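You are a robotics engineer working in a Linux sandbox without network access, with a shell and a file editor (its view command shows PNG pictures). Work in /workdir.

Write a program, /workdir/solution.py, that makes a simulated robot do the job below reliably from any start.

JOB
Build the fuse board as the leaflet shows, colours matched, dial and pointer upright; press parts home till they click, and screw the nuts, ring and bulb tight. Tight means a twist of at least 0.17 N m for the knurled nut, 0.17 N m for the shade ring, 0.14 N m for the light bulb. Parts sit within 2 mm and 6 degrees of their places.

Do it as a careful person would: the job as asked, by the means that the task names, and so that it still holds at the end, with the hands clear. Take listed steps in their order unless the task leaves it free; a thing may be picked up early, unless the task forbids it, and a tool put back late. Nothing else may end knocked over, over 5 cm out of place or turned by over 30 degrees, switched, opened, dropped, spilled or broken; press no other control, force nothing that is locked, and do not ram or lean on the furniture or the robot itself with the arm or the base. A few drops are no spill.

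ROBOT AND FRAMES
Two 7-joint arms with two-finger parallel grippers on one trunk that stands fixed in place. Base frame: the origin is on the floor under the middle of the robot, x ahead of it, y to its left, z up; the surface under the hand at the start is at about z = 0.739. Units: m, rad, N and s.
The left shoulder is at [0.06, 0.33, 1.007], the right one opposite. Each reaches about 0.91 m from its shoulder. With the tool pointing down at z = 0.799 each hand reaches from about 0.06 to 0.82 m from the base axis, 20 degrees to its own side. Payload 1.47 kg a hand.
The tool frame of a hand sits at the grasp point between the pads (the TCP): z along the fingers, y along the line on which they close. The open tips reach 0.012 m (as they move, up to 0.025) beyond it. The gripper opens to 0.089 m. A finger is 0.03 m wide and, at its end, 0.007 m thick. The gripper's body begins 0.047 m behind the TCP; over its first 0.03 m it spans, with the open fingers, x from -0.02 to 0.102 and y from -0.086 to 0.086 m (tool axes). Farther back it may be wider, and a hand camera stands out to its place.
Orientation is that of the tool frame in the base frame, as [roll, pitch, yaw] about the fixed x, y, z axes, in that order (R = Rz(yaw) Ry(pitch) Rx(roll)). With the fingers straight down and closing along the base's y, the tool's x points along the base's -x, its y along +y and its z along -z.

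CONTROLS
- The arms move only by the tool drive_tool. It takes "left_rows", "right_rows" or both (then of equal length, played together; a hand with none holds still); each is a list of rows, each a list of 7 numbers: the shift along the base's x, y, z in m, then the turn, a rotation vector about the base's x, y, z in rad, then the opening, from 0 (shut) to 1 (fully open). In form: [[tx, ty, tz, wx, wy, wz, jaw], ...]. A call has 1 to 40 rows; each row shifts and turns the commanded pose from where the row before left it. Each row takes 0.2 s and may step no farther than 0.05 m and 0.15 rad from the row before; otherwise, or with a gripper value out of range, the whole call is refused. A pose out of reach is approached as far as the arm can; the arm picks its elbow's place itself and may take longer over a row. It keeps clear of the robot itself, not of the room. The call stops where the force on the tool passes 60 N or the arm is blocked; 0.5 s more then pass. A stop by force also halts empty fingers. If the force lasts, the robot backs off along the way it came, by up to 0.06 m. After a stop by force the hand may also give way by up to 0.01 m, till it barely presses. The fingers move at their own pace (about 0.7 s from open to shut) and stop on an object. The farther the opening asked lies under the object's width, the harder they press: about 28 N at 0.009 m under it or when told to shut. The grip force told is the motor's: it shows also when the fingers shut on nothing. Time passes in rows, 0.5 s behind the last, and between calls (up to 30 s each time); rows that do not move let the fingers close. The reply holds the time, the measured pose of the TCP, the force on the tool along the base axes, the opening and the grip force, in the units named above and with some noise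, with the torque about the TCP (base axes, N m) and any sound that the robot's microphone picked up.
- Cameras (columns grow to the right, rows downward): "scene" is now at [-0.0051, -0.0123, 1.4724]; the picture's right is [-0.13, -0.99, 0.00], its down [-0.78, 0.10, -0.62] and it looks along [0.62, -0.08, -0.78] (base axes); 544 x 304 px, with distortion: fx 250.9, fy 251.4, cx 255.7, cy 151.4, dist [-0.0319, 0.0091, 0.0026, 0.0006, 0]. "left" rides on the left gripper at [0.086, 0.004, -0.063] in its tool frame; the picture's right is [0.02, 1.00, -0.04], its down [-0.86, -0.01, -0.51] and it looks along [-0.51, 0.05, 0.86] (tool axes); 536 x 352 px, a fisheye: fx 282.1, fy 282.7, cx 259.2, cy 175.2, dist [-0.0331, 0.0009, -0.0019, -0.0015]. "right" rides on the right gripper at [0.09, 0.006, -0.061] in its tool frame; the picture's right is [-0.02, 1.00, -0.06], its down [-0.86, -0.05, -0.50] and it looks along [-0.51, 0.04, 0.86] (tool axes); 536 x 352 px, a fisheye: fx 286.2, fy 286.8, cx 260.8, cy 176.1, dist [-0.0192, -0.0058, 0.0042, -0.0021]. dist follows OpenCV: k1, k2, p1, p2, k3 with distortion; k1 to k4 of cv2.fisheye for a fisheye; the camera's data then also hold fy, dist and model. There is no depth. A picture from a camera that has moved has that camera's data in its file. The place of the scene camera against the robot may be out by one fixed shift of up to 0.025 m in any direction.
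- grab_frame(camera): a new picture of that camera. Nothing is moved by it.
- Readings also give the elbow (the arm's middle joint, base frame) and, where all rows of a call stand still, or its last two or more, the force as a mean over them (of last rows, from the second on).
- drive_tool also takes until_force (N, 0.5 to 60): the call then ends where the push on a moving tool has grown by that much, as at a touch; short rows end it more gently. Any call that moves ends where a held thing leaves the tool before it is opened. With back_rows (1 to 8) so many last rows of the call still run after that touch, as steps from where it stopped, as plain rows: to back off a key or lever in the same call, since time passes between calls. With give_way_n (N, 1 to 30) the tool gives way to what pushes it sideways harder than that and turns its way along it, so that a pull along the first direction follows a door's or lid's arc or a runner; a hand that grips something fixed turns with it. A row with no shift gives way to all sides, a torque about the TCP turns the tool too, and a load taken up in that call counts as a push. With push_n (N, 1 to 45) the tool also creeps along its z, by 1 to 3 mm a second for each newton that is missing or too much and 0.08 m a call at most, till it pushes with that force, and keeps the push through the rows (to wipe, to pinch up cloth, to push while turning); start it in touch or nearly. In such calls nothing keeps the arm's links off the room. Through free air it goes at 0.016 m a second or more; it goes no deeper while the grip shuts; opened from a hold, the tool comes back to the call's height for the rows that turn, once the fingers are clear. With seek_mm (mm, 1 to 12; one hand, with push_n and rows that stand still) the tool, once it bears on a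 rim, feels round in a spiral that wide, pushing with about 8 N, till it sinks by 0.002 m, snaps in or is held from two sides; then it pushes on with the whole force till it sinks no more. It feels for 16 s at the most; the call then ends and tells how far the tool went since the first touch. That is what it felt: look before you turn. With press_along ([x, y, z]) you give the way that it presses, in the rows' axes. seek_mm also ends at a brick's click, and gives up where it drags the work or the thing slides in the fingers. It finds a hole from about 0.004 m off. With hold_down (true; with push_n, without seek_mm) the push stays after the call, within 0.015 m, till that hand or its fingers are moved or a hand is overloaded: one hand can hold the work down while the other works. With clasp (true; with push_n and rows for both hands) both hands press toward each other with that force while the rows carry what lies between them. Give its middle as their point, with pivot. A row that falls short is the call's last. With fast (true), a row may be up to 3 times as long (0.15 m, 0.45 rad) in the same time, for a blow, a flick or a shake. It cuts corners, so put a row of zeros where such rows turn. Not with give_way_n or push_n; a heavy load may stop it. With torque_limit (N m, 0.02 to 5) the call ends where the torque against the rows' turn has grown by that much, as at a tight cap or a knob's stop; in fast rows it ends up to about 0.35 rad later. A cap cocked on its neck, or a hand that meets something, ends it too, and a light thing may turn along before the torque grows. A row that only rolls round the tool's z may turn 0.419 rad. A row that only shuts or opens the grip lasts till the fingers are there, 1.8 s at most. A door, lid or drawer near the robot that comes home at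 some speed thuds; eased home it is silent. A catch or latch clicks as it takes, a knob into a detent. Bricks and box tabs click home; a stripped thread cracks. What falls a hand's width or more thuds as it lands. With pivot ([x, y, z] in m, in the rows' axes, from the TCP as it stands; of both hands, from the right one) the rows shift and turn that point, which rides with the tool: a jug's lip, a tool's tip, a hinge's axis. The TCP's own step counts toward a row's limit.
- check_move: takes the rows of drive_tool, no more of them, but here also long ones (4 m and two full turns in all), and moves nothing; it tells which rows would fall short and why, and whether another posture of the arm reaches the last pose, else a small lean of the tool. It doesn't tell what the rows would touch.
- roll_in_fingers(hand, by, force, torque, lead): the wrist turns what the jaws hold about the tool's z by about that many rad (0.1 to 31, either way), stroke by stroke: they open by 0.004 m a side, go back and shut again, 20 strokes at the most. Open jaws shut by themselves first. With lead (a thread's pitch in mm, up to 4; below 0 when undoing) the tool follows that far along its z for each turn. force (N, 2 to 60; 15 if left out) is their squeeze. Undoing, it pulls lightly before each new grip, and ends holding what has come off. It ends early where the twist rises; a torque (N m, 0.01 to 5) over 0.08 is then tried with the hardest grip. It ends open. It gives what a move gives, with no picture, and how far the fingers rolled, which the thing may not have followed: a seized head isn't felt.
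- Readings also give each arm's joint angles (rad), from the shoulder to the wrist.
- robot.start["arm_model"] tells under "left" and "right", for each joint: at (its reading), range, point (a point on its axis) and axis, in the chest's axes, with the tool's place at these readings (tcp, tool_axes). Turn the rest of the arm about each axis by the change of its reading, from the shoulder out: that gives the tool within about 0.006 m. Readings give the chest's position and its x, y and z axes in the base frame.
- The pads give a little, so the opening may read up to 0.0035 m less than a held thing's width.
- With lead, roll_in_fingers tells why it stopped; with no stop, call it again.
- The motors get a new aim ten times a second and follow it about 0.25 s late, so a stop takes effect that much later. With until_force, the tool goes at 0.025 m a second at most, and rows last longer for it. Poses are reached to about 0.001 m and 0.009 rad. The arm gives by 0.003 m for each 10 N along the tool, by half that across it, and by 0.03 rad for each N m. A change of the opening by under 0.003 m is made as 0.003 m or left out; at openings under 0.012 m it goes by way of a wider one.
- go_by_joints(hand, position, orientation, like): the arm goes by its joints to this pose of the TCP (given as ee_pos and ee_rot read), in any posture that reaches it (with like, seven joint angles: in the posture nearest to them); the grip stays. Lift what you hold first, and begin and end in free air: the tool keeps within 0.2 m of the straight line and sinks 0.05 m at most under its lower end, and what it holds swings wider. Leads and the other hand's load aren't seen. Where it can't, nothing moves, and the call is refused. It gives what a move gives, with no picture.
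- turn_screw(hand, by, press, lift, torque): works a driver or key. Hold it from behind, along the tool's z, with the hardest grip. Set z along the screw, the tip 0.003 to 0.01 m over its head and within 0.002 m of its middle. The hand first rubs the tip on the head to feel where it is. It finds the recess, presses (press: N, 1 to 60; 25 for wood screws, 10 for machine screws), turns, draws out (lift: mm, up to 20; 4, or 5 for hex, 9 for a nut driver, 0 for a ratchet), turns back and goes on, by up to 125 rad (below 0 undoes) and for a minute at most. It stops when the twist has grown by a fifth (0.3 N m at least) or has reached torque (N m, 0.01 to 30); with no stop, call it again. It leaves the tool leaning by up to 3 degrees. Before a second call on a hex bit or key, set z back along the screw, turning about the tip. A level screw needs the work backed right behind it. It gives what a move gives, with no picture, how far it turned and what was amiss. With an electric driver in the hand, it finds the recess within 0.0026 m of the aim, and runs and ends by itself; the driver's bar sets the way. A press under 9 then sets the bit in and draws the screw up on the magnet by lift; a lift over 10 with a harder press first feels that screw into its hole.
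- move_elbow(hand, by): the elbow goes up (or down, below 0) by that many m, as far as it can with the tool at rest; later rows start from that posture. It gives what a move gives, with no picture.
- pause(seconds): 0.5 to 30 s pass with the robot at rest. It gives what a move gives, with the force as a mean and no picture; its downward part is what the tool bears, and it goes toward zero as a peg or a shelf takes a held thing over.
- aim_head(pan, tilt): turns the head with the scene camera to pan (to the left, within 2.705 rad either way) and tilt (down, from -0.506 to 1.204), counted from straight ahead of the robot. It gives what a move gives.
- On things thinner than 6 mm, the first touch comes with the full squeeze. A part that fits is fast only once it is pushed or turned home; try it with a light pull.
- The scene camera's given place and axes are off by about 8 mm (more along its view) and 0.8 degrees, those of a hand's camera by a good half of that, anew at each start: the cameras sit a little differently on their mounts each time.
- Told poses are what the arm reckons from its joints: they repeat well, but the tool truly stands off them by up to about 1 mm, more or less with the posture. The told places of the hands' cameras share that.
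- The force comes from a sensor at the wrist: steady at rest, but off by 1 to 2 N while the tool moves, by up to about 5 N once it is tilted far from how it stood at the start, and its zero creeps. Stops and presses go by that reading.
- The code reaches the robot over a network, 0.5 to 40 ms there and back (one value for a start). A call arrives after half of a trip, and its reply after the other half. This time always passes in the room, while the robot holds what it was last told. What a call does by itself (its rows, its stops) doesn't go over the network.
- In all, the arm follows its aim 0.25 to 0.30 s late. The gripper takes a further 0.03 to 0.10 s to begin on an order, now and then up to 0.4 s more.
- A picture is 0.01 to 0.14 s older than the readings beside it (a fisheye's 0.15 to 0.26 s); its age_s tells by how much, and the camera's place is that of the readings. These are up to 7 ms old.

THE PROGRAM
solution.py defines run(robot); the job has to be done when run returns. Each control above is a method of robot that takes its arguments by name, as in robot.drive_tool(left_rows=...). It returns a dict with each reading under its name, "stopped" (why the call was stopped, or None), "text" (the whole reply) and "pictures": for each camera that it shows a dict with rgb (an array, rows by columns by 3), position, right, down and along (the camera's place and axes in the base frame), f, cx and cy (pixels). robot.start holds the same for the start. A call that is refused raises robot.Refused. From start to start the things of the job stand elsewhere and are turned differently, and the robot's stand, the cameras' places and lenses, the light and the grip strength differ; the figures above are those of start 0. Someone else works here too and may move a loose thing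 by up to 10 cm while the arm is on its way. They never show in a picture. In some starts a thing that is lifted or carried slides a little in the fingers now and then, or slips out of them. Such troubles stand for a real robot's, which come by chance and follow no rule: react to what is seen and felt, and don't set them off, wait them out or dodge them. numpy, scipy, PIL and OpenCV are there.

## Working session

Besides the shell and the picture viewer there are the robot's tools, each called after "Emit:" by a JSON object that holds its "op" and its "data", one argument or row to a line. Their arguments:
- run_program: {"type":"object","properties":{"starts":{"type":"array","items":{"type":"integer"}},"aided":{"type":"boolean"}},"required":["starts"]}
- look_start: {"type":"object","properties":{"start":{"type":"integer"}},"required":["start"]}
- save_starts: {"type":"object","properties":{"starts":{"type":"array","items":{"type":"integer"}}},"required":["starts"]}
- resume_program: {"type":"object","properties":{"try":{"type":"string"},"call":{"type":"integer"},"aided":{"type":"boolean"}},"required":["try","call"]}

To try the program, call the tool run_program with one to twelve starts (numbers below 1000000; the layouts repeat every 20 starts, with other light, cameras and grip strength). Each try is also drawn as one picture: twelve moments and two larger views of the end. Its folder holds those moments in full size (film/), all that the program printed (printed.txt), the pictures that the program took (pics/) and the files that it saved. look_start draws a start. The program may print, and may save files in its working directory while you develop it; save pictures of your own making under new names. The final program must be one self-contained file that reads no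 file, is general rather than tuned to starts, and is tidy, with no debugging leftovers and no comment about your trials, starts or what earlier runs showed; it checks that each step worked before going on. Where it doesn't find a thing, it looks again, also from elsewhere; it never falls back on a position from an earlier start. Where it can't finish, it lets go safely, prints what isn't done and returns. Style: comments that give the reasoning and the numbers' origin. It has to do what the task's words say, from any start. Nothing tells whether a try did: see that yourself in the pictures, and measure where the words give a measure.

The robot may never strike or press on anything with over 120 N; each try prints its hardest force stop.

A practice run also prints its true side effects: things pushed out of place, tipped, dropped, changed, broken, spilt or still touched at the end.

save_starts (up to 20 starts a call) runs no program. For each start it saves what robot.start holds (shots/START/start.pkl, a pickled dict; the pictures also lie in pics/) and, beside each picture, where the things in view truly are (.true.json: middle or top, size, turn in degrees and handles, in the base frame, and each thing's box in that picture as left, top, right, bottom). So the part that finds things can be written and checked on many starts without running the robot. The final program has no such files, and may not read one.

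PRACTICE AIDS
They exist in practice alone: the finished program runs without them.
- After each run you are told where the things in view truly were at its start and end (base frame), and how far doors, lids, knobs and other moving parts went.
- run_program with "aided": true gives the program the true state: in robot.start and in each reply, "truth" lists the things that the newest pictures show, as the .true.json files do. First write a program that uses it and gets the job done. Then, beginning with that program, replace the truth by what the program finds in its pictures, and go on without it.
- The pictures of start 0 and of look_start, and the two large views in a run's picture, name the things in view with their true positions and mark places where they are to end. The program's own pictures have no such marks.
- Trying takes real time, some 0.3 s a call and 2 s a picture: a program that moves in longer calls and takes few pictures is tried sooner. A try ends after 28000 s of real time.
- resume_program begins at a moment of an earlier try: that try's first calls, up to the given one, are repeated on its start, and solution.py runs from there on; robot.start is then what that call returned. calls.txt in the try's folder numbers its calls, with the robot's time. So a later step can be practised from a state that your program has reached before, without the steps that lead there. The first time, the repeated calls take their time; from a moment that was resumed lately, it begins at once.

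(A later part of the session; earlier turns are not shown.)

Emit:
{"op": "run_program", "data": {
  "starts": [0,1,2,3,4,5,6,7,8,9],
  "aided": true
}}

```text
start 0: the program ran to its end; ended at 64 s after 52 calls; force stops 0; side effects: none; picture: runs/008_start0/film.png
truly, at the start (base frame, m): fuse board middle [0.677, -0.101, 0.772], turned -87.0 degrees; neutral block middle [0.434, 0.261, 0.748], turned -15.0 degrees; brass link middle [0.442, -0.178, 0.745], turned 33.0 degrees; red-marked fuse base middle [0.647, -0.435, 0.753], turned 89.0 degrees; red-marked fuse carrier middle [0.644, -0.492, 0.752], turned 83.0 degrees; pilot lamp middle [0.692, 0.17, 0.753], turned -145.0 degrees; blue-marked fuse base middle [0.759, 0.313, 0.753], turned -77.0 degrees; blue-marked fuse carrier middle [0.828, 0.075, 0.752], turned -107.0 degrees; pilot lamp middle [0.831, 0.0, 0.753], turned 74.0 degrees; yellow-marked fuse base middle [0.663, -0.382, 0.753], turned -85.0 degrees; yellow-marked fuse carrier middle [0.612, 0.286, 0.752], turned 71.0 degrees; pilot lamp middle [0.689, 0.1, 0.753], turned 31.0 degrees; voltmeter middle [0.592, -0.306, 0.755], turned -119.0 degrees; selector knob middle [0.475, 0.194, 0.75], turned -73.0 degrees; cable bush middle [0.872, -0.539, 0.75], turned -16.0 degrees; cable bush middle [0.38, 0.002, 0.75], turned 161.0 degrees
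truly, at the end (base frame, m): fuse board middle [0.677, -0.101, 0.772], turned -87.0 degrees; neutral block middle [0.434, 0.261, 0.748], turned -15.0 degrees; brass link middle [0.442, -0.178, 0.745], turned 33.0 degrees; red-marked fuse base middle [0.647, -0.435, 0.753], turned 89.0 degrees; red-marked fuse carrier middle [0.644, -0.492, 0.752], turned 83.0 degrees; pilot lamp middle [0.692, 0.17, 0.753], turned -145.0 degrees; blue-marked fuse base middle [0.759, 0.313, 0.753], turned -77.0 degrees; blue-marked fuse carrier middle [0.828, 0.075, 0.752], turned -107.0 degrees; pilot lamp middle [0.831, 0.0, 0.753], turned 74.0 degrees; yellow-marked fuse base middle [0.663, -0.382, 0.753], turned -85.0 degrees; yellow-marked fuse carrier middle [0.612, 0.286, 0.752], turned 71.0 degrees; pilot lamp middle [0.689, 0.1, 0.753], turned 31.0 degrees; voltmeter middle [0.592, -0.306, 0.755], turned -119.0 degrees; selector knob middle [0.475, 0.194, 0.75], turned -73.0 degrees; cable bush middle [0.872, -0.539, 0.75], turned -16.0 degrees; cable bush middle [0.38, 0.002, 0.75], turned 161.0 degrees

start 1: the program ran to its end; ended at 74 s after 59 calls; force stops 0; side effects: none; picture: runs/008_start1/film.png
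truly, at the start (base frame, m): fuse board middle [0.624, 0.03, 0.772], turned -79.0 degrees; neutral block middle [0.388, -0.012, 0.746], turned 41.0 degrees; brass link middle [0.445, -0.11, 0.743], turned -175.0 degrees; yellow-marked fuse base middle [0.579, 0.359, 0.751], turned 0.0 degrees; yellow-marked fuse carrier middle [0.507, -0.351, 0.75], turned -119.0 degrees; pilot lamp middle [0.762, 0.25, 0.751], turned -44.0 degrees; red-marked fuse base middle [0.357, 0.338, 0.751], turned 130.0 degrees; red-marked fuse carrier middle [0.797, 0.344, 0.75], turned -107.0 degrees; pilot lamp middle [0.477, 0.356, 0.751], turned -19.0 degrees; blue-marked fuse base middle [0.751, 0.418, 0.751], turned 72.0 degrees; blue-marked fuse carrier middle [0.852, -0.44, 0.75], turned -98.0 degrees; pilot lamp middle [0.522, 0.247, 0.751], turned 92.0 degrees; voltmeter middle [0.656, 0.262, 0.754], turned -103.0 degrees; selector knob middle [0.569, -0.272, 0.748], turned -113.0 degrees; cable bush middle [0.705, -0.269, 0.748], turned 26.0 degrees; cable bush middle [0.37, -0.316, 0.748], turned 128.0 degrees
truly, at the end (base frame, m): fuse board middle [0.624, 0.03, 0.772], turned -79.0 degrees; neutral block middle [0.388, -0.012, 0.746], turned 41.0 degrees; brass link middle [0.445, -0.11, 0.743], turned -175.0 degrees; yellow-marked fuse base middle [0.579, 0.359, 0.751], turned 0.0 degrees; yellow-marked fuse carrier middle [0.507, -0.351, 0.75], turned -119.0 degrees; pilot lamp middle [0.762, 0.25, 0.751], turned -44.0 degrees; red-marked fuse base middle [0.357, 0.338, 0.751], turned 130.0 degrees; red-marked fuse carrier middle [0.797, 0.344, 0.75], turned -107.0 degrees; pilot lamp middle [0.477, 0.356, 0.751], turned -19.0 degrees; blue-marked fuse base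 middle [0.751, 0.418, 0.751], turned 72.0 degrees; blue-marked fuse carrier middle [0.852, -0.44, 0.75], turned -98.0 degrees; pilot lamp middle [0.522, 0.247, 0.751], turned 92.0 degrees; voltmeter middle [0.656, 0.262, 0.754], turned -103.0 degrees; selector knob middle [0.569, -0.272, 0.748], turned -113.0 degrees; cable bush middle [0.705, -0.269, 0.748], turned 26.0 degrees; cable bush middle [0.37, -0.316, 0.748], turned 128.0 degrees

start 2: the program ran to its end; ended at 74 s after 58 calls; force stops 0; side effects: none; picture: runs/008_start2/film.png
truly, at the start (base frame, m): fuse board middle [0.629, 0.057, 0.773], turned -71.0 degrees; neutral block middle [0.457, -0.052, 0.747], turned 114.0 degrees; brass link middle [0.543, -0.188, 0.744], turned 124.0 degrees; red-marked fuse base middle [0.784, 0.225, 0.752], turned 0.0 degrees; red-marked fuse carrier middle [0.87, -0.226, 0.751], turned -93.0 degrees; pilot lamp middle [0.463, 0.3, 0.752], turned -7.0 degrees; blue-marked fuse base middle [0.705, 0.406, 0.752], turned -136.0 degrees; blue-marked fuse carrier middle [0.858, 0.414, 0.751], turned -69.0 degrees; pilot lamp middle [0.675, 0.545, 0.752], turned -48.0 degrees; yellow-marked fuse base middle [0.604, 0.336, 0.752], turned 89.0 degrees; yellow-marked fuse carrier middle [0.66, -0.206, 0.751], turned 32.0 degrees; pilot lamp middle [0.573, 0.538, 0.752], turned -176.0 degrees; voltmeter middle [0.418, 0.128, 0.755], turned 117.0 degrees; selector knob middle [0.48, -0.428, 0.749], turned -119.0 degrees; cable bush middle [0.862, -0.299, 0.749], turned 149.0 degrees; cable bush middle [0.69, -0.139, 0.749], turned -80.0 degrees
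truly, at the end (base frame, m): fuse board middle [0.629, 0.057, 0.773], turned -71.0 degrees; neutral block middle [0.457, -0.052, 0.747], turned 114.0 degrees; brass link middle [0.543, -0.188, 0.744], turned 124.0 degrees; red-marked fuse base middle [0.784, 0.225, 0.752], turned 0.0 degrees; red-marked fuse carrier middle [0.87, -0.226, 0.751], turned -93.0 degrees; pilot lamp middle [0.463, 0.3, 0.752], turned -7.0 degrees; blue-marked fuse base middle [0.705, 0.406, 0.752], turned -136.0 degrees; blue-marked fuse carrier middle [0.858, 0.414, 0.751], turned -69.0 degrees; pilot lamp middle [0.675, 0.545, 0.752], turned -48.0 degrees; yellow-marked fuse base middle [0.604, 0.336, 0.752], turned 89.0 degrees; yellow-marked fuse carrier middle [0.66, -0.206, 0.751], turned 32.0 degrees; pilot lamp middle [0.573, 0.538, 0.752], turned -176.0 degrees; voltmeter middle [0.418, 0.128, 0.755], turned 117.0 degrees; selector knob middle [0.48, -0.428, 0.749], turned -119.0 degrees; cable bush middle [0.862, -0.299, 0.749], turned 149.0 degrees; cable bush middle [0.69, -0.139, 0.749], turned -80.0 degrees

start 3: the program ran to its end; ended at 77 s after 59 calls; force stops 0; side effects: none; picture: runs/008_start3/film.png
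truly, at the start (base frame, m): fuse board middle [0.587, 0.082, 0.77], turned -100.0 degrees; neutral block middle [0.657, 0.309, 0.744], turned 121.0 degrees; brass link middle [0.38, -0.071, 0.741], turned 94.0 degrees; red-marked fuse base middle [0.375, 0.3, 0.749], turned 85.0 degrees; red-marked fuse carrier middle [0.548, 0.381, 0.748], turned 160.0 degrees; pilot lamp middle [0.361, 0.369, 0.749], turned -113.0 degrees; blue-marked fuse base middle [0.745, 0.299, 0.749], turned -166.0 degrees; blue-marked fuse carrier middle [0.708, 0.469, 0.748], turned -50.0 degrees; pilot lamp middle [0.594, 0.548, 0.749], turned -92.0 degrees; yellow-marked fuse base middle [0.456, -0.162, 0.749], turned 45.0 degrees; yellow-marked fuse carrier middle [0.258, 0.288, 0.748], turned -160.0 degrees; pilot lamp middle [0.456, 0.434, 0.749], turned -15.0 degrees; voltmeter middle [0.569, -0.162, 0.752], turned 113.0 degrees; selector knob middle [0.571, -0.385, 0.746], turned 61.0 degrees; cable bush middle [0.672, -0.158, 0.745], turned 74.0 degrees; cable bush middle [0.756, -0.172, 0.745], turned 18.0 degrees
truly, at the end (base frame, m): fuse board middle [0.587, 0.082, 0.77], turned -100.0 degrees; neutral block middle [0.657, 0.309, 0.744], turned 121.0 degrees; brass link middle [0.38, -0.071, 0.741], turned 94.0 degrees; red-marked fuse base middle [0.375, 0.3, 0.749], turned 85.0 degrees; red-marked fuse carrier middle [0.548, 0.381, 0.748], turned 160.0 degrees; pilot lamp middle [0.361, 0.369, 0.749], turned -113.0 degrees; blue-marked fuse base middle [0.745, 0.299, 0.749], turned -166.0 degrees; blue-marked fuse carrier middle [0.708, 0.469, 0.748], turned -50.0 degrees; pilot lamp middle [0.594, 0.548, 0.749], turned -92.0 degrees; yellow-marked fuse base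 middle [0.456, -0.162, 0.749], turned 45.0 degrees; yellow-marked fuse carrier middle [0.258, 0.288, 0.748], turned -160.0 degrees; pilot lamp middle [0.456, 0.434, 0.749], turned -15.0 degrees; voltmeter middle [0.569, -0.162, 0.752], turned 113.0 degrees; selector knob middle [0.571, -0.385, 0.746], turned 61.0 degrees; cable bush middle [0.672, -0.158, 0.745], turned 74.0 degrees; cable bush middle [0.756, -0.172, 0.745], turned 18.0 degrees

start 4: the program ran to its end; ended at 68 s after 55 calls; force stops 0; side effects: none; picture: runs/008_start4/film.png
truly, at the start (base frame, m): fuse board middle [0.612, -0.021, 0.785], turned -79.0 degrees; neutral block middle [0.609, -0.24, 0.759], turned 79.0 degrees; brass link middle [0.683, 0.267, 0.756], turned 68.0 degrees; blue-marked fuse base middle [0.482, 0.362, 0.764], turned -168.0 degrees; blue-marked fuse carrier middle [0.506, 0.213, 0.763], turned 39.0 degrees; pilot lamp middle [0.811, 0.231, 0.764], turned 48.0 degrees; yellow-marked fuse base middle [0.408, -0.469, 0.764], turned -160.0 degrees; yellow-marked fuse carrier middle [0.595, -0.453, 0.763], turned 71.0 degrees; pilot lamp middle [0.758, 0.007, 0.764], turned -52.0 degrees; red-marked fuse base middle [0.752, 0.398, 0.764], turned 86.0 degrees; red-marked fuse carrier middle [0.41, 0.256, 0.763], turned 23.0 degrees; pilot lamp middle [0.654, 0.331, 0.764], turned 11.0 degrees; voltmeter middle [0.389, -0.141, 0.767], turned -142.0 degrees; selector knob middle [0.347, 0.083, 0.761], turned -12.0 degrees; cable bush middle [0.815, -0.466, 0.761], turned 21.0 degrees; cable bush middle [0.739, -0.287, 0.761], turned -126.0 degrees
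truly, at the end (base frame, m): fuse board middle [0.612, -0.021, 0.785], turned -79.0 degrees; neutral block middle [0.609, -0.24, 0.759], turned 79.0 degrees; brass link middle [0.683, 0.267, 0.756], turned 68.0 degrees; blue-marked fuse base middle [0.482, 0.362, 0.764], turned -168.0 degrees; blue-marked fuse carrier middle [0.506, 0.213, 0.763], turned 39.0 degrees; pilot lamp middle [0.811, 0.231, 0.764], turned 48.0 degrees; yellow-marked fuse base middle [0.408, -0.469, 0.764], turned -160.0 degrees; yellow-marked fuse carrier middle [0.595, -0.453, 0.763], turned 71.0 degrees; pilot lamp middle [0.758, 0.007, 0.764], turned -52.0 degrees; red-marked fuse base middle [0.752, 0.398, 0.764], turned 86.0 degrees; red-marked fuse carrier middle [0.41, 0.256, 0.763], turned 23.0 degrees; pilot lamp middle [0.654, 0.331, 0.764], turned 11.0 degrees; voltmeter middle [0.389, -0.141, 0.767], turned -142.0 degrees; selector knob middle [0.347, 0.083, 0.761], turned -12.0 degrees; cable bush middle [0.815, -0.466, 0.761], turned 21.0 degrees; cable bush middle [0.739, -0.287, 0.761], turned -126.0 degrees

start 5: the program ran to its end; ended at 66 s after 53 calls; force stops 0; side effects: none; picture: runs/008_start5/film.png
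truly, at the start (base frame, m): fuse board middle [0.596, -0.096, 0.768], turned -90.0 degrees; neutral block middle [0.577, 0.209, 0.741], turned -57.0 degrees; brass link middle [0.481, -0.425, 0.738], turned -119.0 degrees; yellow-marked fuse base middle [0.513, -0.513, 0.746], turned 84.0 degrees; yellow-marked fuse carrier middle [0.363, -0.139, 0.745], turned 59.0 degrees; pilot lamp middle [0.723, 0.315, 0.746], turned 132.0 degrees; red-marked fuse base middle [0.412, 0.275, 0.746], turned 169.0 degrees; red-marked fuse carrier middle [0.526, -0.315, 0.745], turned -97.0 degrees; pilot lamp middle [0.805, 0.134, 0.746], turned -73.0 degrees; blue-marked fuse base middle [0.679, -0.371, 0.746], turned 160.0 degrees; blue-marked fuse carrier middle [0.715, 0.128, 0.745], turned 173.0 degrees; pilot lamp middle [0.36, 0.121, 0.746], turned -35.0 degrees; voltmeter middle [0.903, 0.252, 0.749], turned -70.0 degrees; selector knob middle [0.461, -0.36, 0.743], turned -75.0 degrees; cable bush middle [0.748, -0.133, 0.743], turned -167.0 degrees; cable bush middle [0.342, -0.195, 0.743], turned 9.0 degrees
truly, at the end (base frame, m): fuse board middle [0.596, -0.096, 0.768], turned -90.0 degrees; neutral block middle [0.577, 0.209, 0.741], turned -57.0 degrees; brass link middle [0.481, -0.425, 0.738], turned -119.0 degrees; yellow-marked fuse base middle [0.513, -0.513, 0.746], turned 84.0 degrees; yellow-marked fuse carrier middle [0.363, -0.139, 0.745], turned 59.0 degrees; pilot lamp middle [0.723, 0.315, 0.746], turned 132.0 degrees; red-marked fuse base middle [0.412, 0.275, 0.746], turned 169.0 degrees; red-marked fuse carrier middle [0.526, -0.315, 0.745], turned -97.0 degrees; pilot lamp middle [0.805, 0.134, 0.746], turned -73.0 degrees; blue-marked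 fuse base middle [0.679, -0.371, 0.746], turned 160.0 degrees; blue-marked fuse carrier middle [0.715, 0.128, 0.745], turned 173.0 degrees; pilot lamp middle [0.36, 0.121, 0.746], turned -35.0 degrees; voltmeter middle [0.903, 0.252, 0.749], turned -70.0 degrees; selector knob middle [0.461, -0.36, 0.743], turned -75.0 degrees; cable bush middle [0.748, -0.133, 0.743], turned -167.0 degrees; cable bush middle [0.342, -0.195, 0.743], turned 9.0 degrees

start 6: the program ran to its end; ended at 73 s after 59 calls; force stops 0; side effects: none; picture: runs/008_start6/film.png
truly, at the start (base frame, m): fuse board middle [0.669, 0.057, 0.777], turned -77.0 degrees; neutral block middle [0.571, 0.408, 0.753], turned 45.0 degrees; brass link middle [0.642, -0.15, 0.75], turned 120.0 degrees; yellow-marked fuse base middle [0.619, 0.283, 0.757], turned 46.0 degrees; yellow-marked fuse carrier middle [0.506, 0.095, 0.756], turned 12.0 degrees; pilot lamp middle [0.828, -0.024, 0.757], turned -91.0 degrees; red-marked fuse base middle [0.664, 0.534, 0.757], turned -1.0 degrees; red-marked fuse carrier middle [0.44, 0.23, 0.756], turned -54.0 degrees; pilot lamp middle [0.461, 0.174, 0.757], turned 88.0 degrees; blue-marked fuse base middle [0.415, -0.066, 0.757], turned -30.0 degrees; blue-marked fuse carrier middle [0.734, 0.342, 0.756], turned -118.0 degrees; pilot lamp middle [0.483, 0.406, 0.757], turned 18.0 degrees; voltmeter middle [0.804, 0.405, 0.76], turned 176.0 degrees; selector knob middle [0.723, -0.364, 0.755], turned 54.0 degrees; cable bush middle [0.749, -0.179, 0.754], turned -122.0 degrees; cable bush middle [0.509, -0.324, 0.754], turned -122.0 degrees
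truly, at the end (base frame, m): fuse board middle [0.669, 0.057, 0.777], turned -77.0 degrees; neutral block middle [0.571, 0.408, 0.753], turned 45.0 degrees; brass link middle [0.642, -0.15, 0.75], turned 120.0 degrees; yellow-marked fuse base middle [0.619, 0.283, 0.757], turned 46.0 degrees; yellow-marked fuse carrier middle [0.506, 0.095, 0.756], turned 12.0 degrees; pilot lamp middle [0.828, -0.024, 0.757], turned -91.0 degrees; red-marked fuse base middle [0.664, 0.534, 0.757], turned -1.0 degrees; red-marked fuse carrier middle [0.44, 0.23, 0.756], turned -54.0 degrees; pilot lamp middle [0.461, 0.174, 0.757], turned 88.0 degrees; blue-marked fuse base middle [0.415, -0.066, 0.757], turned -30.0 degrees; blue-marked fuse carrier middle [0.734, 0.342, 0.756], turned -118.0 degrees; pilot lamp middle [0.483, 0.406, 0.757], turned 18.0 degrees; voltmeter middle [0.804, 0.405, 0.76], turned 176.0 degrees; selector knob middle [0.723, -0.364, 0.755], turned 54.0 degrees; cable bush middle [0.749, -0.179, 0.754], turned -122.0 degrees; cable bush middle [0.509, -0.324, 0.754], turned -122.0 degrees

start 7: the program ran to its end; ended at 76 s after 59 calls; force stops 0; side effects: none; picture: runs/008_start7/film.png
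truly, at the start (base frame, m): fuse board middle [0.625, -0.024, 0.782], turned -96.0 degrees; neutral block middle [0.417, 0.04, 0.754], turned -178.0 degrees; brass link middle [0.694, -0.266, 0.751], turned -118.0 degrees; yellow-marked fuse base middle [0.404, -0.327, 0.76], turned 61.0 degrees; yellow-marked fuse carrier middle [0.462, 0.416, 0.759], turned -106.0 degrees; pilot lamp middle [0.66, 0.344, 0.76], turned -97.0 degrees; blue-marked fuse base middle [0.403, 0.275, 0.76], turned 93.0 degrees; blue-marked fuse carrier middle [0.749, 0.297, 0.759], turned -46.0 degrees; pilot lamp middle [0.602, 0.456, 0.76], turned -66.0 degrees; red-marked fuse base middle [0.565, 0.268, 0.76], turned -99.0 degrees; red-marked fuse carrier middle [0.771, 0.42, 0.759], turned -137.0 degrees; pilot lamp middle [0.727, 0.227, 0.76], turned -160.0 degrees; voltmeter middle [0.578, 0.205, 0.763], turned -87.0 degrees; selector knob middle [0.787, -0.432, 0.756], turned 27.0 degrees; cable bush middle [0.923, -0.318, 0.756], turned -119.0 degrees; cable bush middle [0.601, -0.276, 0.756], turned -21.0 degrees
truly, at the end (base frame, m): fuse board middle [0.625, -0.024, 0.782], turned -96.0 degrees; neutral block middle [0.417, 0.04, 0.754], turned -178.0 degrees; brass link middle [0.694, -0.266, 0.751], turned -118.0 degrees; yellow-marked fuse base middle [0.404, -0.327, 0.76], turned 61.0 degrees; yellow-marked fuse carrier middle [0.462, 0.416, 0.759], turned -106.0 degrees; pilot lamp middle [0.66, 0.344, 0.76], turned -97.0 degrees; blue-marked fuse base middle [0.403, 0.275, 0.76], turned 93.0 degrees; blue-marked fuse carrier middle [0.749, 0.297, 0.759], turned -46.0 degrees; pilot lamp middle [0.602, 0.456, 0.76], turned -66.0 degrees; red-marked fuse base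 middle [0.565, 0.268, 0.76], turned -99.0 degrees; red-marked fuse carrier middle [0.771, 0.42, 0.759], turned -137.0 degrees; pilot lamp middle [0.727, 0.227, 0.76], turned -160.0 degrees; voltmeter middle [0.578, 0.205, 0.763], turned -87.0 degrees; selector knob middle [0.787, -0.432, 0.756], turned 27.0 degrees; cable bush middle [0.923, -0.318, 0.756], turned -119.0 degrees; cable bush middle [0.601, -0.276, 0.756], turned -21.0 degrees

start 8: the program ran to its end; ended at 59 s after 51 calls; force stops 0; side effects: none; picture: runs/008_start8/film.png
truly, at the start (base frame, m): fuse board middle [0.594, 0.262, 0.766], turned -88.0 degrees; neutral block middle [0.348, -0.007, 0.74], turned -87.0 degrees; brass link middle [0.344, 0.155, 0.737], turned -57.0 degrees; red-marked fuse base middle [0.546, 0.663, 0.745], turned -112.0 degrees; red-marked fuse carrier middle [0.827, -0.027, 0.744], turned 110.0 degrees; pilot lamp middle [0.751, 0.374, 0.745], turned 152.0 degrees; blue-marked fuse base middle [0.618, 0.514, 0.745], turned -67.0 degrees; blue-marked fuse carrier middle [0.834, 0.565, 0.744], turned -39.0 degrees; pilot lamp middle [0.476, 0.498, 0.745], turned -8.0 degrees; yellow-marked fuse base middle [0.417, 0.404, 0.745], turned 168.0 degrees; yellow-marked fuse carrier middle [0.755, 0.297, 0.744], turned -1.0 degrees; pilot lamp middle [0.483, 0.604, 0.745], turned -56.0 degrees; voltmeter middle [0.585, -0.221, 0.748], turned 65.0 degrees; selector knob middle [0.803, 0.669, 0.742], turned 1.0 degrees; cable bush middle [0.566, 0.031, 0.742], turned -169.0 degrees; cable bush middle [0.495, -0.217, 0.742], turned -51.0 degrees
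truly, at the end (base frame, m): fuse board middle [0.594, 0.262, 0.766], turned -88.0 degrees; neutral block middle [0.348, -0.007, 0.74], turned -87.0 degrees; brass link middle [0.344, 0.155, 0.737], turned -57.0 degrees; red-marked fuse base middle [0.546, 0.663, 0.745], turned -112.0 degrees; red-marked fuse carrier middle [0.827, -0.027, 0.744], turned 110.0 degrees; pilot lamp middle [0.751, 0.374, 0.745], turned 152.0 degrees; blue-marked fuse base middle [0.618, 0.514, 0.745], turned -67.0 degrees; blue-marked fuse carrier middle [0.834, 0.565, 0.744], turned -39.0 degrees; pilot lamp middle [0.476, 0.498, 0.745], turned -8.0 degrees; yellow-marked fuse base middle [0.417, 0.404, 0.745], turned 168.0 degrees; yellow-marked fuse carrier middle [0.755, 0.297, 0.744], turned -1.0 degrees; pilot lamp middle [0.483, 0.604, 0.745], turned -56.0 degrees; voltmeter middle [0.585, -0.221, 0.748], turned 65.0 degrees; selector knob middle [0.803, 0.669, 0.742], turned 1.0 degrees; cable bush middle [0.566, 0.031, 0.742], turned -169.0 degrees; cable bush middle [0.495, -0.217, 0.742], turned -51.0 degrees

start 9: the program ran to its end; ended at 73 s after 57 calls; force stops 0; side effects: none; picture: runs/008_start9/film.png
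truly, at the start (base frame, m): fuse board middle [0.61, 0.04, 0.777], turned -93.0 degrees; neutral block middle [0.412, -0.321, 0.75], turned 94.0 degrees; brass link middle [0.337, -0.179, 0.747], turned -33.0 degrees; blue-marked fuse base middle [0.662, 0.3, 0.755], turned 161.0 degrees; blue-marked fuse carrier middle [0.429, 0.261, 0.754], turned -21.0 degrees; pilot lamp middle [0.579, 0.519, 0.755], turned -46.0 degrees; yellow-marked fuse base middle [0.52, 0.29, 0.755], turned -32.0 degrees; yellow-marked fuse carrier middle [0.858, -0.371, 0.754], turned 69.0 degrees; pilot lamp middle [0.722, 0.261, 0.755], turned -12.0 degrees; red-marked fuse base middle [0.511, 0.464, 0.755], turned -9.0 degrees; red-marked fuse carrier middle [0.393, 0.08, 0.754], turned 86.0 degrees; pilot lamp middle [0.697, 0.449, 0.755], turned -142.0 degrees; voltmeter middle [0.625, -0.224, 0.758], turned -101.0 degrees; selector knob middle [0.645, -0.425, 0.752], turned -174.0 degrees; cable bush middle [0.39, -0.03, 0.752], turned -1.0 degrees; cable bush middle [0.746, -0.17, 0.752], turned 139.0 degrees
truly, at the end (base frame, m): fuse board middle [0.61, 0.04, 0.777], turned -93.0 degrees; neutral block middle [0.412, -0.321, 0.75], turned 94.0 degrees; brass link middle [0.337, -0.179, 0.747], turned -33.0 degrees; blue-marked fuse base middle [0.662, 0.3, 0.755], turned 161.0 degrees; blue-marked fuse carrier middle [0.429, 0.261, 0.754], turned -21.0 degrees; pilot lamp middle [0.579, 0.519, 0.755], turned -46.0 degrees; yellow-marked fuse base middle [0.52, 0.29, 0.755], turned -32.0 degrees; yellow-marked fuse carrier middle [0.858, -0.371, 0.754], turned 69.0 degrees; pilot lamp middle [0.722, 0.261, 0.755], turned -12.0 degrees; red-marked fuse base middle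 [0.511, 0.464, 0.755], turned -9.0 degrees; red-marked fuse carrier middle [0.393, 0.08, 0.754], turned 86.0 degrees; pilot lamp middle [0.697, 0.449, 0.755], turned -142.0 degrees; voltmeter middle [0.625, -0.224, 0.758], turned -101.0 degrees; selector knob middle [0.645, -0.425, 0.752], turned -174.0 degrees; cable bush middle [0.39, -0.03, 0.752], turned -1.0 degrees; cable bush middle [0.746, -0.17, 0.752], turned 139.0 degrees
```

```bash
cd /workdir; ls runs
```

```text
002_start0
003_start0
005_start33
005_start5
006_start0
007_start33
007_start5
008_start0
008_start1
008_start2
008_start3
008_start4
008_start5
008_start6
008_start7
008_start8
008_start9
```

Emit:
{"op": "run_program", "data": {
  "starts": [10,11,12,13,14,15,16,17,18,19],
  "aided": true
}}

```text
start 10: the program ran to its end; ended at 73 s after 58 calls; force stops 0; side effects: none; picture: runs/009_start10/film.png
truly, at the start (base frame, m): fuse board middle [0.609, 0.037, 0.77], turned -86.0 degrees; neutral block middle [0.399, 0.393, 0.746], turned -173.0 degrees; brass link middle [0.612, 0.362, 0.743], turned -44.0 degrees; red-marked fuse base middle [0.482, 0.356, 0.751], turned 85.0 degrees; red-marked fuse carrier middle [0.854, 0.363, 0.75], turned 71.0 degrees; pilot lamp middle [0.76, 0.221, 0.751], turned -7.0 degrees; blue-marked fuse base middle [0.814, -0.296, 0.751], turned -118.0 degrees; blue-marked fuse carrier middle [0.626, 0.446, 0.75], turned -39.0 degrees; pilot lamp middle [0.538, 0.246, 0.751], turned 68.0 degrees; yellow-marked fuse base middle [0.653, 0.289, 0.751], turned 151.0 degrees; yellow-marked fuse carrier middle [0.377, 0.018, 0.75], turned 166.0 degrees; pilot lamp middle [0.771, 0.325, 0.751], turned -140.0 degrees; voltmeter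 middle [0.349, -0.136, 0.753], turned 128.0 degrees; selector knob middle [0.553, -0.284, 0.748], turned 117.0 degrees; cable bush middle [0.746, 0.005, 0.748], turned 166.0 degrees; cable bush middle [0.308, -0.057, 0.748], turned -18.0 degrees
truly, at the end (base frame, m): fuse board middle [0.609, 0.037, 0.77], turned -86.0 degrees; neutral block middle [0.399, 0.393, 0.746], turned -173.0 degrees; brass link middle [0.612, 0.362, 0.743], turned -44.0 degrees; red-marked fuse base middle [0.482, 0.356, 0.751], turned 85.0 degrees; red-marked fuse carrier middle [0.854, 0.363, 0.75], turned 71.0 degrees; pilot lamp middle [0.76, 0.221, 0.751], turned -7.0 degrees; blue-marked fuse base middle [0.814, -0.296, 0.751], turned -118.0 degrees; blue-marked fuse carrier middle [0.626, 0.446, 0.75], turned -39.0 degrees; pilot lamp middle [0.538, 0.246, 0.751], turned 68.0 degrees; yellow-marked fuse base middle [0.653, 0.289, 0.751], turned 151.0 degrees; yellow-marked fuse carrier middle [0.377, 0.018, 0.75], turned 166.0 degrees; pilot lamp middle [0.771, 0.325, 0.751], turned -140.0 degrees; voltmeter middle [0.349, -0.136, 0.753], turned 128.0 degrees; selector knob middle [0.553, -0.284, 0.748], turned 117.0 degrees; cable bush middle [0.746, 0.005, 0.748], turned 166.0 degrees; cable bush middle [0.308, -0.057, 0.748], turned -18.0 degrees

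start 11: the program ran to its end; ended at 66 s after 58 calls; force stops 0; side effects: none; picture: runs/009_start11/film.png
truly, at the start (base frame, m): fuse board middle [0.674, 0.067, 0.773], turned -90.0 degrees; neutral block middle [0.531, -0.199, 0.747], turned -161.0 degrees; brass link middle [0.683, -0.213, 0.744], turned 114.0 degrees; red-marked fuse base middle [0.477, 0.105, 0.752], turned -124.0 degrees; red-marked fuse carrier middle [0.519, -0.291, 0.751], turned -142.0 degrees; pilot lamp middle [0.738, 0.465, 0.752], turned 73.0 degrees; yellow-marked fuse base middle [0.458, 0.309, 0.752], turned -111.0 degrees; yellow-marked fuse carrier middle [0.803, 0.45, 0.751], turned 91.0 degrees; pilot lamp middle [0.602, 0.442, 0.752], turned 19.0 degrees; blue-marked fuse base middle [0.654, 0.346, 0.752], turned 136.0 degrees; blue-marked fuse carrier middle [0.386, -0.109, 0.751], turned -95.0 degrees; pilot lamp middle [0.586, 0.357, 0.752], turned 13.0 degrees; voltmeter middle [0.563, -0.382, 0.755], turned -80.0 degrees; selector knob middle [0.754, 0.303, 0.749], turned 1.0 degrees; cable bush middle [0.626, -0.351, 0.749], turned -111.0 degrees; cable bush middle [0.757, -0.392, 0.749], turned -108.0 degrees
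truly, at the end (base frame, m): fuse board middle [0.674, 0.067, 0.773], turned -90.0 degrees; neutral block middle [0.531, -0.199, 0.747], turned -161.0 degrees; brass link middle [0.683, -0.213, 0.744], turned 114.0 degrees; red-marked fuse base middle [0.477, 0.105, 0.752], turned -124.0 degrees; red-marked fuse carrier middle [0.519, -0.291, 0.751], turned -142.0 degrees; pilot lamp middle [0.738, 0.465, 0.752], turned 73.0 degrees; yellow-marked fuse base middle [0.458, 0.309, 0.752], turned -111.0 degrees; yellow-marked fuse carrier middle [0.803, 0.45, 0.751], turned 91.0 degrees; pilot lamp middle [0.602, 0.442, 0.752], turned 19.0 degrees; blue-marked fuse base middle [0.654, 0.346, 0.752], turned 136.0 degrees; blue-marked fuse carrier middle [0.386, -0.109, 0.751], turned -95.0 degrees; pilot lamp middle [0.586, 0.357, 0.752], turned 13.0 degrees; voltmeter middle [0.563, -0.382, 0.755], turned -80.0 degrees; selector knob middle [0.754, 0.303, 0.749], turned 1.0 degrees; cable bush middle [0.626, -0.351, 0.749], turned -111.0 degrees; cable bush middle [0.757, -0.392, 0.749], turned -108.0 degrees

start 12: the program ran to its end; ended at 78 s after 62 calls; force stops 0; side effects: none; picture: runs/009_start12/film.png
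truly, at the start (base frame, m): fuse board middle [0.505, 0.098, 0.763], turned 2.0 degrees; neutral block middle [0.462, 0.436, 0.739], turned 38.0 degrees; brass link middle [0.72, -0.027, 0.736], turned -84.0 degrees; red-marked fuse base middle [0.629, -0.088, 0.743], turned 121.0 degrees; red-marked fuse carrier middle [0.723, 0.527, 0.742], turned -68.0 degrees; pilot lamp middle [0.668, 0.353, 0.743], turned 140.0 degrees; yellow-marked fuse base middle [0.555, 0.263, 0.743], turned 92.0 degrees; yellow-marked fuse carrier middle [0.387, -0.3, 0.742], turned -158.0 degrees; pilot lamp middle [0.744, 0.096, 0.743], turned 94.0 degrees; blue-marked fuse base middle [0.571, 0.338, 0.743], turned -169.0 degrees; blue-marked fuse carrier middle [0.526, -0.214, 0.742], turned 106.0 degrees; pilot lamp middle [0.753, 0.397, 0.743], turned -154.0 degrees; voltmeter middle [0.69, 0.293, 0.746], turned -44.0 degrees; selector knob middle [0.444, -0.404, 0.741], turned -35.0 degrees; cable bush middle [0.64, 0.513, 0.74], turned -67.0 degrees; cable bush middle [0.544, -0.059, 0.74], turned -55.0 degrees
truly, at the end (base frame, m): fuse board middle [0.505, 0.098, 0.763], turned 2.0 degrees; neutral block middle [0.462, 0.436, 0.739], turned 38.0 degrees; brass link middle [0.72, -0.027, 0.736], turned -84.0 degrees; red-marked fuse base middle [0.629, -0.088, 0.743], turned 121.0 degrees; red-marked fuse carrier middle [0.723, 0.527, 0.742], turned -68.0 degrees; pilot lamp middle [0.668, 0.353, 0.743], turned 140.0 degrees; yellow-marked fuse base middle [0.555, 0.263, 0.743], turned 92.0 degrees; yellow-marked fuse carrier middle [0.387, -0.3, 0.742], turned -158.0 degrees; pilot lamp middle [0.744, 0.096, 0.743], turned 94.0 degrees; blue-marked fuse base middle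 [0.571, 0.338, 0.743], turned -169.0 degrees; blue-marked fuse carrier middle [0.526, -0.214, 0.742], turned 106.0 degrees; pilot lamp middle [0.753, 0.397, 0.743], turned -154.0 degrees; voltmeter middle [0.69, 0.293, 0.746], turned -44.0 degrees; selector knob middle [0.444, -0.404, 0.741], turned -35.0 degrees; cable bush middle [0.64, 0.513, 0.74], turned -67.0 degrees; cable bush middle [0.544, -0.059, 0.74], turned -55.0 degrees

start 13: the program ran to its end; ended at 76 s after 60 calls; force stops 0; side effects: none; picture: runs/009_start13/film.png
truly, at the start (base frame, m): fuse board middle [0.443, 0.147, 0.768], turned -1.0 degrees; neutral block middle [0.554, -0.061, 0.744], turned 19.0 degrees; brass link middle [0.694, 0.08, 0.741], turned -87.0 degrees; blue-marked fuse base middle [0.714, 0.575, 0.749], turned 103.0 degrees; blue-marked fuse carrier middle [0.387, 0.38, 0.748], turned -154.0 degrees; pilot lamp middle [0.677, 0.459, 0.749], turned -8.0 degrees; red-marked fuse base middle [0.668, -0.1, 0.749], turned 6.0 degrees; red-marked fuse carrier middle [0.695, 0.165, 0.748], turned -92.0 degrees; pilot lamp middle [0.645, 0.22, 0.749], turned -11.0 degrees; yellow-marked fuse base middle [0.54, 0.364, 0.749], turned 12.0 degrees; yellow-marked fuse carrier middle [0.728, 0.283, 0.748], turned 77.0 degrees; pilot lamp middle [0.501, 0.535, 0.749], turned 122.0 degrees; voltmeter middle [0.672, -0.328, 0.751], turned 140.0 degrees; selector knob middle [0.589, 0.415, 0.746], turned 5.0 degrees; cable bush middle [0.435, -0.29, 0.745], turned 29.0 degrees; cable bush middle [0.433, -0.149, 0.745], turned -72.0 degrees
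truly, at the end (base frame, m): fuse board middle [0.443, 0.147, 0.768], turned -1.0 degrees; neutral block middle [0.554, -0.061, 0.744], turned 19.0 degrees; brass link middle [0.694, 0.08, 0.741], turned -87.0 degrees; blue-marked fuse base middle [0.714, 0.575, 0.749], turned 103.0 degrees; blue-marked fuse carrier middle [0.387, 0.38, 0.748], turned -154.0 degrees; pilot lamp middle [0.677, 0.459, 0.749], turned -8.0 degrees; red-marked fuse base middle [0.668, -0.1, 0.749], turned 6.0 degrees; red-marked fuse carrier middle [0.695, 0.165, 0.748], turned -92.0 degrees; pilot lamp middle [0.645, 0.22, 0.749], turned -11.0 degrees; yellow-marked fuse base middle [0.54, 0.364, 0.749], turned 12.0 degrees; yellow-marked fuse carrier middle [0.728, 0.283, 0.748], turned 77.0 degrees; pilot lamp middle [0.501, 0.535, 0.749], turned 122.0 degrees; voltmeter middle [0.672, -0.328, 0.751], turned 140.0 degrees; selector knob middle [0.589, 0.415, 0.746], turned 5.0 degrees; cable bush middle [0.435, -0.29, 0.745], turned 29.0 degrees; cable bush middle [0.433, -0.149, 0.745], turned -72.0 degrees

start 14: the program ran to its end; ended at 75 s after 58 calls; force stops 0; side effects: none; picture: runs/009_start14/film.png
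truly, at the start (base frame, m): fuse board middle [0.606, -0.026, 0.786], turned -79.0 degrees; neutral block middle [0.362, -0.193, 0.758], turned 179.0 degrees; brass link middle [0.389, 0.144, 0.755], turned -21.0 degrees; yellow-marked fuse base middle [0.678, 0.441, 0.764], turned -83.0 degrees; yellow-marked fuse carrier middle [0.675, 0.217, 0.763], turned -101.0 degrees; pilot lamp middle [0.602, 0.369, 0.764], turned -98.0 degrees; blue-marked fuse base middle [0.528, 0.439, 0.764], turned 153.0 degrees; blue-marked fuse carrier middle [0.513, 0.277, 0.763], turned 31.0 degrees; pilot lamp middle [0.791, 0.285, 0.764], turned -99.0 degrees; red-marked fuse base middle [0.422, 0.019, 0.764], turned 12.0 degrees; red-marked fuse carrier middle [0.362, -0.448, 0.763], turned -88.0 degrees; pilot lamp middle [0.581, 0.262, 0.764], turned 152.0 degrees; voltmeter middle [0.655, -0.259, 0.767], turned -116.0 degrees; selector knob middle [0.461, -0.246, 0.76], turned 42.0 degrees; cable bush middle [0.779, -0.113, 0.76], turned -15.0 degrees; cable bush middle [0.782, 0.381, 0.76], turned 1.0 degrees
truly, at the end (base frame, m): fuse board middle [0.606, -0.026, 0.786], turned -79.0 degrees; neutral block middle [0.362, -0.193, 0.758], turned 179.0 degrees; brass link middle [0.389, 0.144, 0.755], turned -21.0 degrees; yellow-marked fuse base middle [0.678, 0.441, 0.764], turned -83.0 degrees; yellow-marked fuse carrier middle [0.675, 0.217, 0.763], turned -101.0 degrees; pilot lamp middle [0.602, 0.369, 0.764], turned -98.0 degrees; blue-marked fuse base middle [0.528, 0.439, 0.764], turned 153.0 degrees; blue-marked fuse carrier middle [0.513, 0.277, 0.763], turned 31.0 degrees; pilot lamp middle [0.791, 0.285, 0.764], turned -99.0 degrees; red-marked fuse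 base middle [0.422, 0.019, 0.764], turned 12.0 degrees; red-marked fuse carrier middle [0.362, -0.448, 0.763], turned -88.0 degrees; pilot lamp middle [0.581, 0.262, 0.764], turned 152.0 degrees; voltmeter middle [0.655, -0.259, 0.767], turned -116.0 degrees; selector knob middle [0.461, -0.246, 0.76], turned 42.0 degrees; cable bush middle [0.779, -0.113, 0.76], turned -15.0 degrees; cable bush middle [0.782, 0.381, 0.76], turned 1.0 degrees

start 15: the program ran to its end; ended at 66 s after 51 calls; force stops 0; side effects: none; picture: runs/009_start15/film.png
truly, at the start (base frame, m): fuse board middle [0.661, -0.05, 0.77], turned -90.0 degrees; neutral block middle [0.473, 0.19, 0.746], turned 114.0 degrees; brass link middle [0.488, -0.106, 0.743], turned -84.0 degrees; red-marked fuse base middle [0.679, 0.194, 0.751], turned -44.0 degrees; red-marked fuse carrier middle [0.585, 0.365, 0.75], turned -77.0 degrees; pilot lamp middle [0.675, 0.346, 0.751], turned 120.0 degrees; blue-marked fuse base middle [0.668, 0.434, 0.751], turned -53.0 degrees; blue-marked fuse carrier middle [0.466, -0.227, 0.75], turned -94.0 degrees; pilot lamp middle [0.773, 0.314, 0.751], turned 131.0 degrees; yellow-marked fuse base middle [0.873, 0.253, 0.751], turned 149.0 degrees; yellow-marked fuse carrier middle [0.772, -0.318, 0.75], turned 138.0 degrees; pilot lamp middle [0.56, 0.259, 0.751], turned 17.0 degrees; voltmeter middle [0.467, -0.007, 0.754], turned -111.0 degrees; selector knob middle [0.508, -0.181, 0.748], turned 108.0 degrees; cable bush middle [0.845, -0.378, 0.748], turned -124.0 degrees; cable bush middle [0.698, -0.258, 0.748], turned -117.0 degrees
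truly, at the end (base frame, m): fuse board middle [0.661, -0.05, 0.77], turned -90.0 degrees; neutral block middle [0.473, 0.19, 0.746], turned 114.0 degrees; brass link middle [0.488, -0.106, 0.743], turned -84.0 degrees; red-marked fuse base middle [0.679, 0.194, 0.751], turned -44.0 degrees; red-marked fuse carrier middle [0.585, 0.365, 0.75], turned -77.0 degrees; pilot lamp middle [0.675, 0.346, 0.751], turned 120.0 degrees; blue-marked fuse base middle [0.668, 0.434, 0.751], turned -53.0 degrees; blue-marked fuse carrier middle [0.466, -0.227, 0.75], turned -94.0 degrees; pilot lamp middle [0.773, 0.314, 0.751], turned 131.0 degrees; yellow-marked fuse base middle [0.873, 0.253, 0.751], turned 149.0 degrees; yellow-marked fuse carrier middle [0.772, -0.318, 0.75], turned 138.0 degrees; pilot lamp middle [0.56, 0.259, 0.751], turned 17.0 degrees; voltmeter middle [0.467, -0.007, 0.754], turned -111.0 degrees; selector knob middle [0.508, -0.181, 0.748], turned 108.0 degrees; cable bush middle [0.845, -0.378, 0.748], turned -124.0 degrees; cable bush middle [0.698, -0.258, 0.748], turned -117.0 degrees

start 16: the program ran to its end; ended at 66 s after 51 calls; force stops 0; side effects: none; picture: runs/009_start16/film.png
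truly, at the start (base frame, m): fuse board middle [0.405, -0.086, 0.776], turned 4.0 degrees; neutral block middle [0.493, -0.297, 0.751], turned -124.0 degrees; brass link middle [0.39, -0.278, 0.748], turned 25.0 degrees; red-marked fuse base middle [0.503, 0.202, 0.756], turned 32.0 degrees; red-marked fuse carrier middle [0.367, 0.307, 0.755], turned -52.0 degrees; pilot lamp middle [0.544, 0.388, 0.756], turned -89.0 degrees; blue-marked fuse base middle [0.53, 0.125, 0.756], turned 136.0 degrees; blue-marked fuse carrier middle [0.5, 0.305, 0.755], turned 159.0 degrees; pilot lamp middle [0.602, -0.012, 0.756], turned 97.0 degrees; yellow-marked fuse base middle [0.365, 0.145, 0.756], turned 66.0 degrees; yellow-marked fuse carrier middle [0.69, 0.11, 0.755], turned 41.0 degrees; pilot lamp middle [0.646, 0.273, 0.756], turned -39.0 degrees; voltmeter middle [0.821, -0.282, 0.758], turned -31.0 degrees; selector knob middle [0.679, 0.037, 0.753], turned -21.0 degrees; cable bush middle [0.716, -0.256, 0.752], turned 156.0 degrees; cable bush middle [0.681, -0.112, 0.752], turned 99.0 degrees
truly, at the end (base frame, m): fuse board middle [0.405, -0.086, 0.776], turned 4.0 degrees; neutral block middle [0.493, -0.297, 0.751], turned -124.0 degrees; brass link middle [0.39, -0.278, 0.748], turned 25.0 degrees; red-marked fuse base middle [0.503, 0.202, 0.756], turned 32.0 degrees; red-marked fuse carrier middle [0.367, 0.307, 0.755], turned -52.0 degrees; pilot lamp middle [0.544, 0.388, 0.756], turned -89.0 degrees; blue-marked fuse base middle [0.53, 0.125, 0.756], turned 136.0 degrees; blue-marked fuse carrier middle [0.5, 0.305, 0.755], turned 159.0 degrees; pilot lamp middle [0.602, -0.012, 0.756], turned 97.0 degrees; yellow-marked fuse base middle [0.365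, 0.145, 0.756], turned 66.0 degrees; yellow-marked fuse carrier middle [0.69, 0.11, 0.755], turned 41.0 degrees; pilot lamp middle [0.646, 0.273, 0.756], turned -39.0 degrees; voltmeter middle [0.821, -0.282, 0.758], turned -31.0 degrees; selector knob middle [0.679, 0.037, 0.753], turned -21.0 degrees; cable bush middle [0.716, -0.256, 0.752], turned 156.0 degrees; cable bush middle [0.681, -0.112, 0.752], turned 99.0 degrees

start 17: the program ran to its end; ended at 64 s after 53 calls; force stops 0; side effects: none; picture: runs/009_start17/film.png
truly, at the start (base frame, m): fuse board middle [0.605, -0.027, 0.778], turned -88.0 degrees; neutral block middle [0.709, 0.436, 0.751], turned -3.0 degrees; brass link middle [0.405, -0.185, 0.748], turned -51.0 degrees; red-marked fuse base middle [0.404, 0.148, 0.757], turned 105.0 degrees; red-marked fuse carrier middle [0.514, -0.419, 0.755], turned -177.0 degrees; pilot lamp middle [0.551, 0.307, 0.757], turned 39.0 degrees; yellow-marked fuse base middle [0.78, -0.066, 0.757], turned 166.0 degrees; yellow-marked fuse carrier middle [0.376, -0.051, 0.755], turned -11.0 degrees; pilot lamp middle [0.807, 0.31, 0.757], turned -177.0 degrees; blue-marked fuse base middle [0.574, 0.436, 0.757], turned -132.0 degrees; blue-marked fuse carrier middle [0.455, 0.397, 0.755], turned 164.0 degrees; pilot lamp middle [0.732, 0.194, 0.757], turned -40.0 degrees; voltmeter middle [0.69, -0.292, 0.759], turned 15.0 degrees; selector knob middle [0.656, -0.236, 0.753], turned 175.0 degrees; cable bush middle [0.735, -0.465, 0.753], turned 144.0 degrees; cable bush middle [0.663, -0.438, 0.753], turned -9.0 degrees
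truly, at the end (base frame, m): fuse board middle [0.605, -0.027, 0.778], turned -88.0 degrees; neutral block middle [0.709, 0.436, 0.751], turned -3.0 degrees; brass link middle [0.405, -0.185, 0.748], turned -51.0 degrees; red-marked fuse base middle [0.404, 0.148, 0.757], turned 105.0 degrees; red-marked fuse carrier middle [0.514, -0.419, 0.755], turned -177.0 degrees; pilot lamp middle [0.551, 0.307, 0.757], turned 39.0 degrees; yellow-marked fuse base middle [0.78, -0.066, 0.757], turned 166.0 degrees; yellow-marked fuse carrier middle [0.376, -0.051, 0.755], turned -11.0 degrees; pilot lamp middle [0.807, 0.31, 0.757], turned -177.0 degrees; blue-marked fuse base middle [0.574, 0.436, 0.757], turned -132.0 degrees; blue-marked fuse carrier middle [0.455, 0.397, 0.755], turned 164.0 degrees; pilot lamp middle [0.732, 0.194, 0.757], turned -40.0 degrees; voltmeter middle [0.69, -0.292, 0.759], turned 15.0 degrees; selector knob middle [0.656, -0.236, 0.753], turned 175.0 degrees; cable bush middle [0.735, -0.465, 0.753], turned 144.0 degrees; cable bush middle [0.663, -0.438, 0.753], turned -9.0 degrees

start 18: the program ran to its end; ended at 69 s after 57 calls; force stops 0; side effects: none; picture: runs/009_start18/film.png
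truly, at the start (base frame, m): fuse board middle [0.614, 0.039, 0.771], turned -83.0 degrees; neutral block middle [0.513, -0.415, 0.747], turned 75.0 degrees; brass link middle [0.486, 0.457, 0.744], turned -123.0 degrees; red-marked fuse base middle [0.448, 0.141, 0.751], turned 162.0 degrees; red-marked fuse carrier middle [0.679, -0.257, 0.75], turned 150.0 degrees; pilot lamp middle [0.582, 0.39, 0.751], turned -36.0 degrees; blue-marked fuse base middle [0.893, 0.288, 0.751], turned -166.0 degrees; blue-marked fuse carrier middle [0.413, 0.033, 0.75], turned -127.0 degrees; pilot lamp middle [0.554, 0.504, 0.751], turned -145.0 degrees; yellow-marked fuse base middle [0.494, 0.266, 0.751], turned -80.0 degrees; yellow-marked fuse carrier middle [0.338, 0.325, 0.75], turned -34.0 degrees; pilot lamp middle [0.7, 0.313, 0.751], turned -98.0 degrees; voltmeter middle [0.794, 0.449, 0.754], turned 27.0 degrees; selector knob middle [0.654, -0.176, 0.748], turned 137.0 degrees; cable bush middle [0.323, -0.009, 0.748], turned -47.0 degrees; cable bush middle [0.492, -0.295, 0.748], turned -11.0 degrees
truly, at the end (base frame, m): fuse board middle [0.614, 0.039, 0.771], turned -83.0 degrees; neutral block middle [0.513, -0.415, 0.747], turned 75.0 degrees; brass link middle [0.486, 0.457, 0.744], turned -123.0 degrees; red-marked fuse base middle [0.448, 0.141, 0.751], turned 162.0 degrees; red-marked fuse carrier middle [0.679, -0.257, 0.75], turned 150.0 degrees; pilot lamp middle [0.582, 0.39, 0.751], turned -36.0 degrees; blue-marked fuse base middle [0.893, 0.288, 0.751], turned -166.0 degrees; blue-marked fuse carrier middle [0.413, 0.033, 0.75], turned -127.0 degrees; pilot lamp middle [0.554, 0.504, 0.751], turned -145.0 degrees; yellow-marked fuse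 base middle [0.494, 0.266, 0.751], turned -80.0 degrees; yellow-marked fuse carrier middle [0.338, 0.325, 0.75], turned -34.0 degrees; pilot lamp middle [0.7, 0.313, 0.751], turned -98.0 degrees; voltmeter middle [0.794, 0.449, 0.754], turned 27.0 degrees; selector knob middle [0.654, -0.176, 0.748], turned 137.0 degrees; cable bush middle [0.323, -0.009, 0.748], turned -47.0 degrees; cable bush middle [0.492, -0.295, 0.748], turned -11.0 degrees

start 19: the program ran to its end; ended at 72 s after 58 calls; force stops 0; side effects: none; picture: runs/009_start19/film.png
truly, at the start (base frame, m): fuse board middle [0.635, 0.105, 0.771], turned -68.0 degrees; neutral block middle [0.43, -0.275, 0.747], turned 7.0 degrees; brass link middle [0.503, -0.172, 0.744], turned 54.0 degrees; blue-marked fuse base middle [0.433, 0.337, 0.752], turned -100.0 degrees; blue-marked fuse carrier middle [0.631, 0.531, 0.751], turned 37.0 degrees; pilot lamp middle [0.719, 0.406, 0.752], turned 72.0 degrees; red-marked fuse base middle [0.908, 0.364, 0.752], turned -52.0 degrees; red-marked fuse carrier middle [0.716, 0.321, 0.751], turned -150.0 degrees; pilot lamp middle [0.358, 0.161, 0.752], turned -76.0 degrees; yellow-marked fuse base middle [0.429, 0.46, 0.752], turned 37.0 degrees; yellow-marked fuse carrier middle [0.541, 0.307, 0.751], turned -71.0 degrees; pilot lamp middle [0.593, 0.428, 0.752], turned -42.0 degrees; voltmeter middle [0.758, -0.159, 0.754], turned -137.0 degrees; selector knob middle [0.9, -0.333, 0.749], turned 72.0 degrees; cable bush middle [0.675, -0.11, 0.748], turned 9.0 degrees; cable bush middle [0.787, 0.147, 0.748], turned 134.0 degrees
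truly, at the end (base frame, m): fuse board middle [0.635, 0.105, 0.771], turned -68.0 degrees; neutral block middle [0.43, -0.275, 0.747], turned 7.0 degrees; brass link middle [0.503, -0.172, 0.744], turned 54.0 degrees; blue-marked fuse base middle [0.433, 0.337, 0.752], turned -100.0 degrees; blue-marked fuse carrier middle [0.631, 0.531, 0.751], turned 37.0 degrees; pilot lamp middle [0.719, 0.406, 0.752], turned 72.0 degrees; red-marked fuse base middle [0.908, 0.364, 0.752], turned -52.0 degrees; red-marked fuse carrier middle [0.716, 0.321, 0.751], turned -150.0 degrees; pilot lamp middle [0.358, 0.161, 0.752], turned -76.0 degrees; yellow-marked fuse base middle [0.429, 0.46, 0.752], turned 37.0 degrees; yellow-marked fuse carrier middle [0.541, 0.307, 0.751], turned -71.0 degrees; pilot lamp middle [0.593, 0.428, 0.752], turned -42.0 degrees; voltmeter middle [0.758, -0.159, 0.754], turned -137.0 degrees; selector knob middle [0.9, -0.333, 0.749], turned 72.0 degrees; cable bush middle [0.675, -0.11, 0.748], turned 9.0 degrees; cable bush middle [0.787, 0.147, 0.748], turned 134.0 degrees
```

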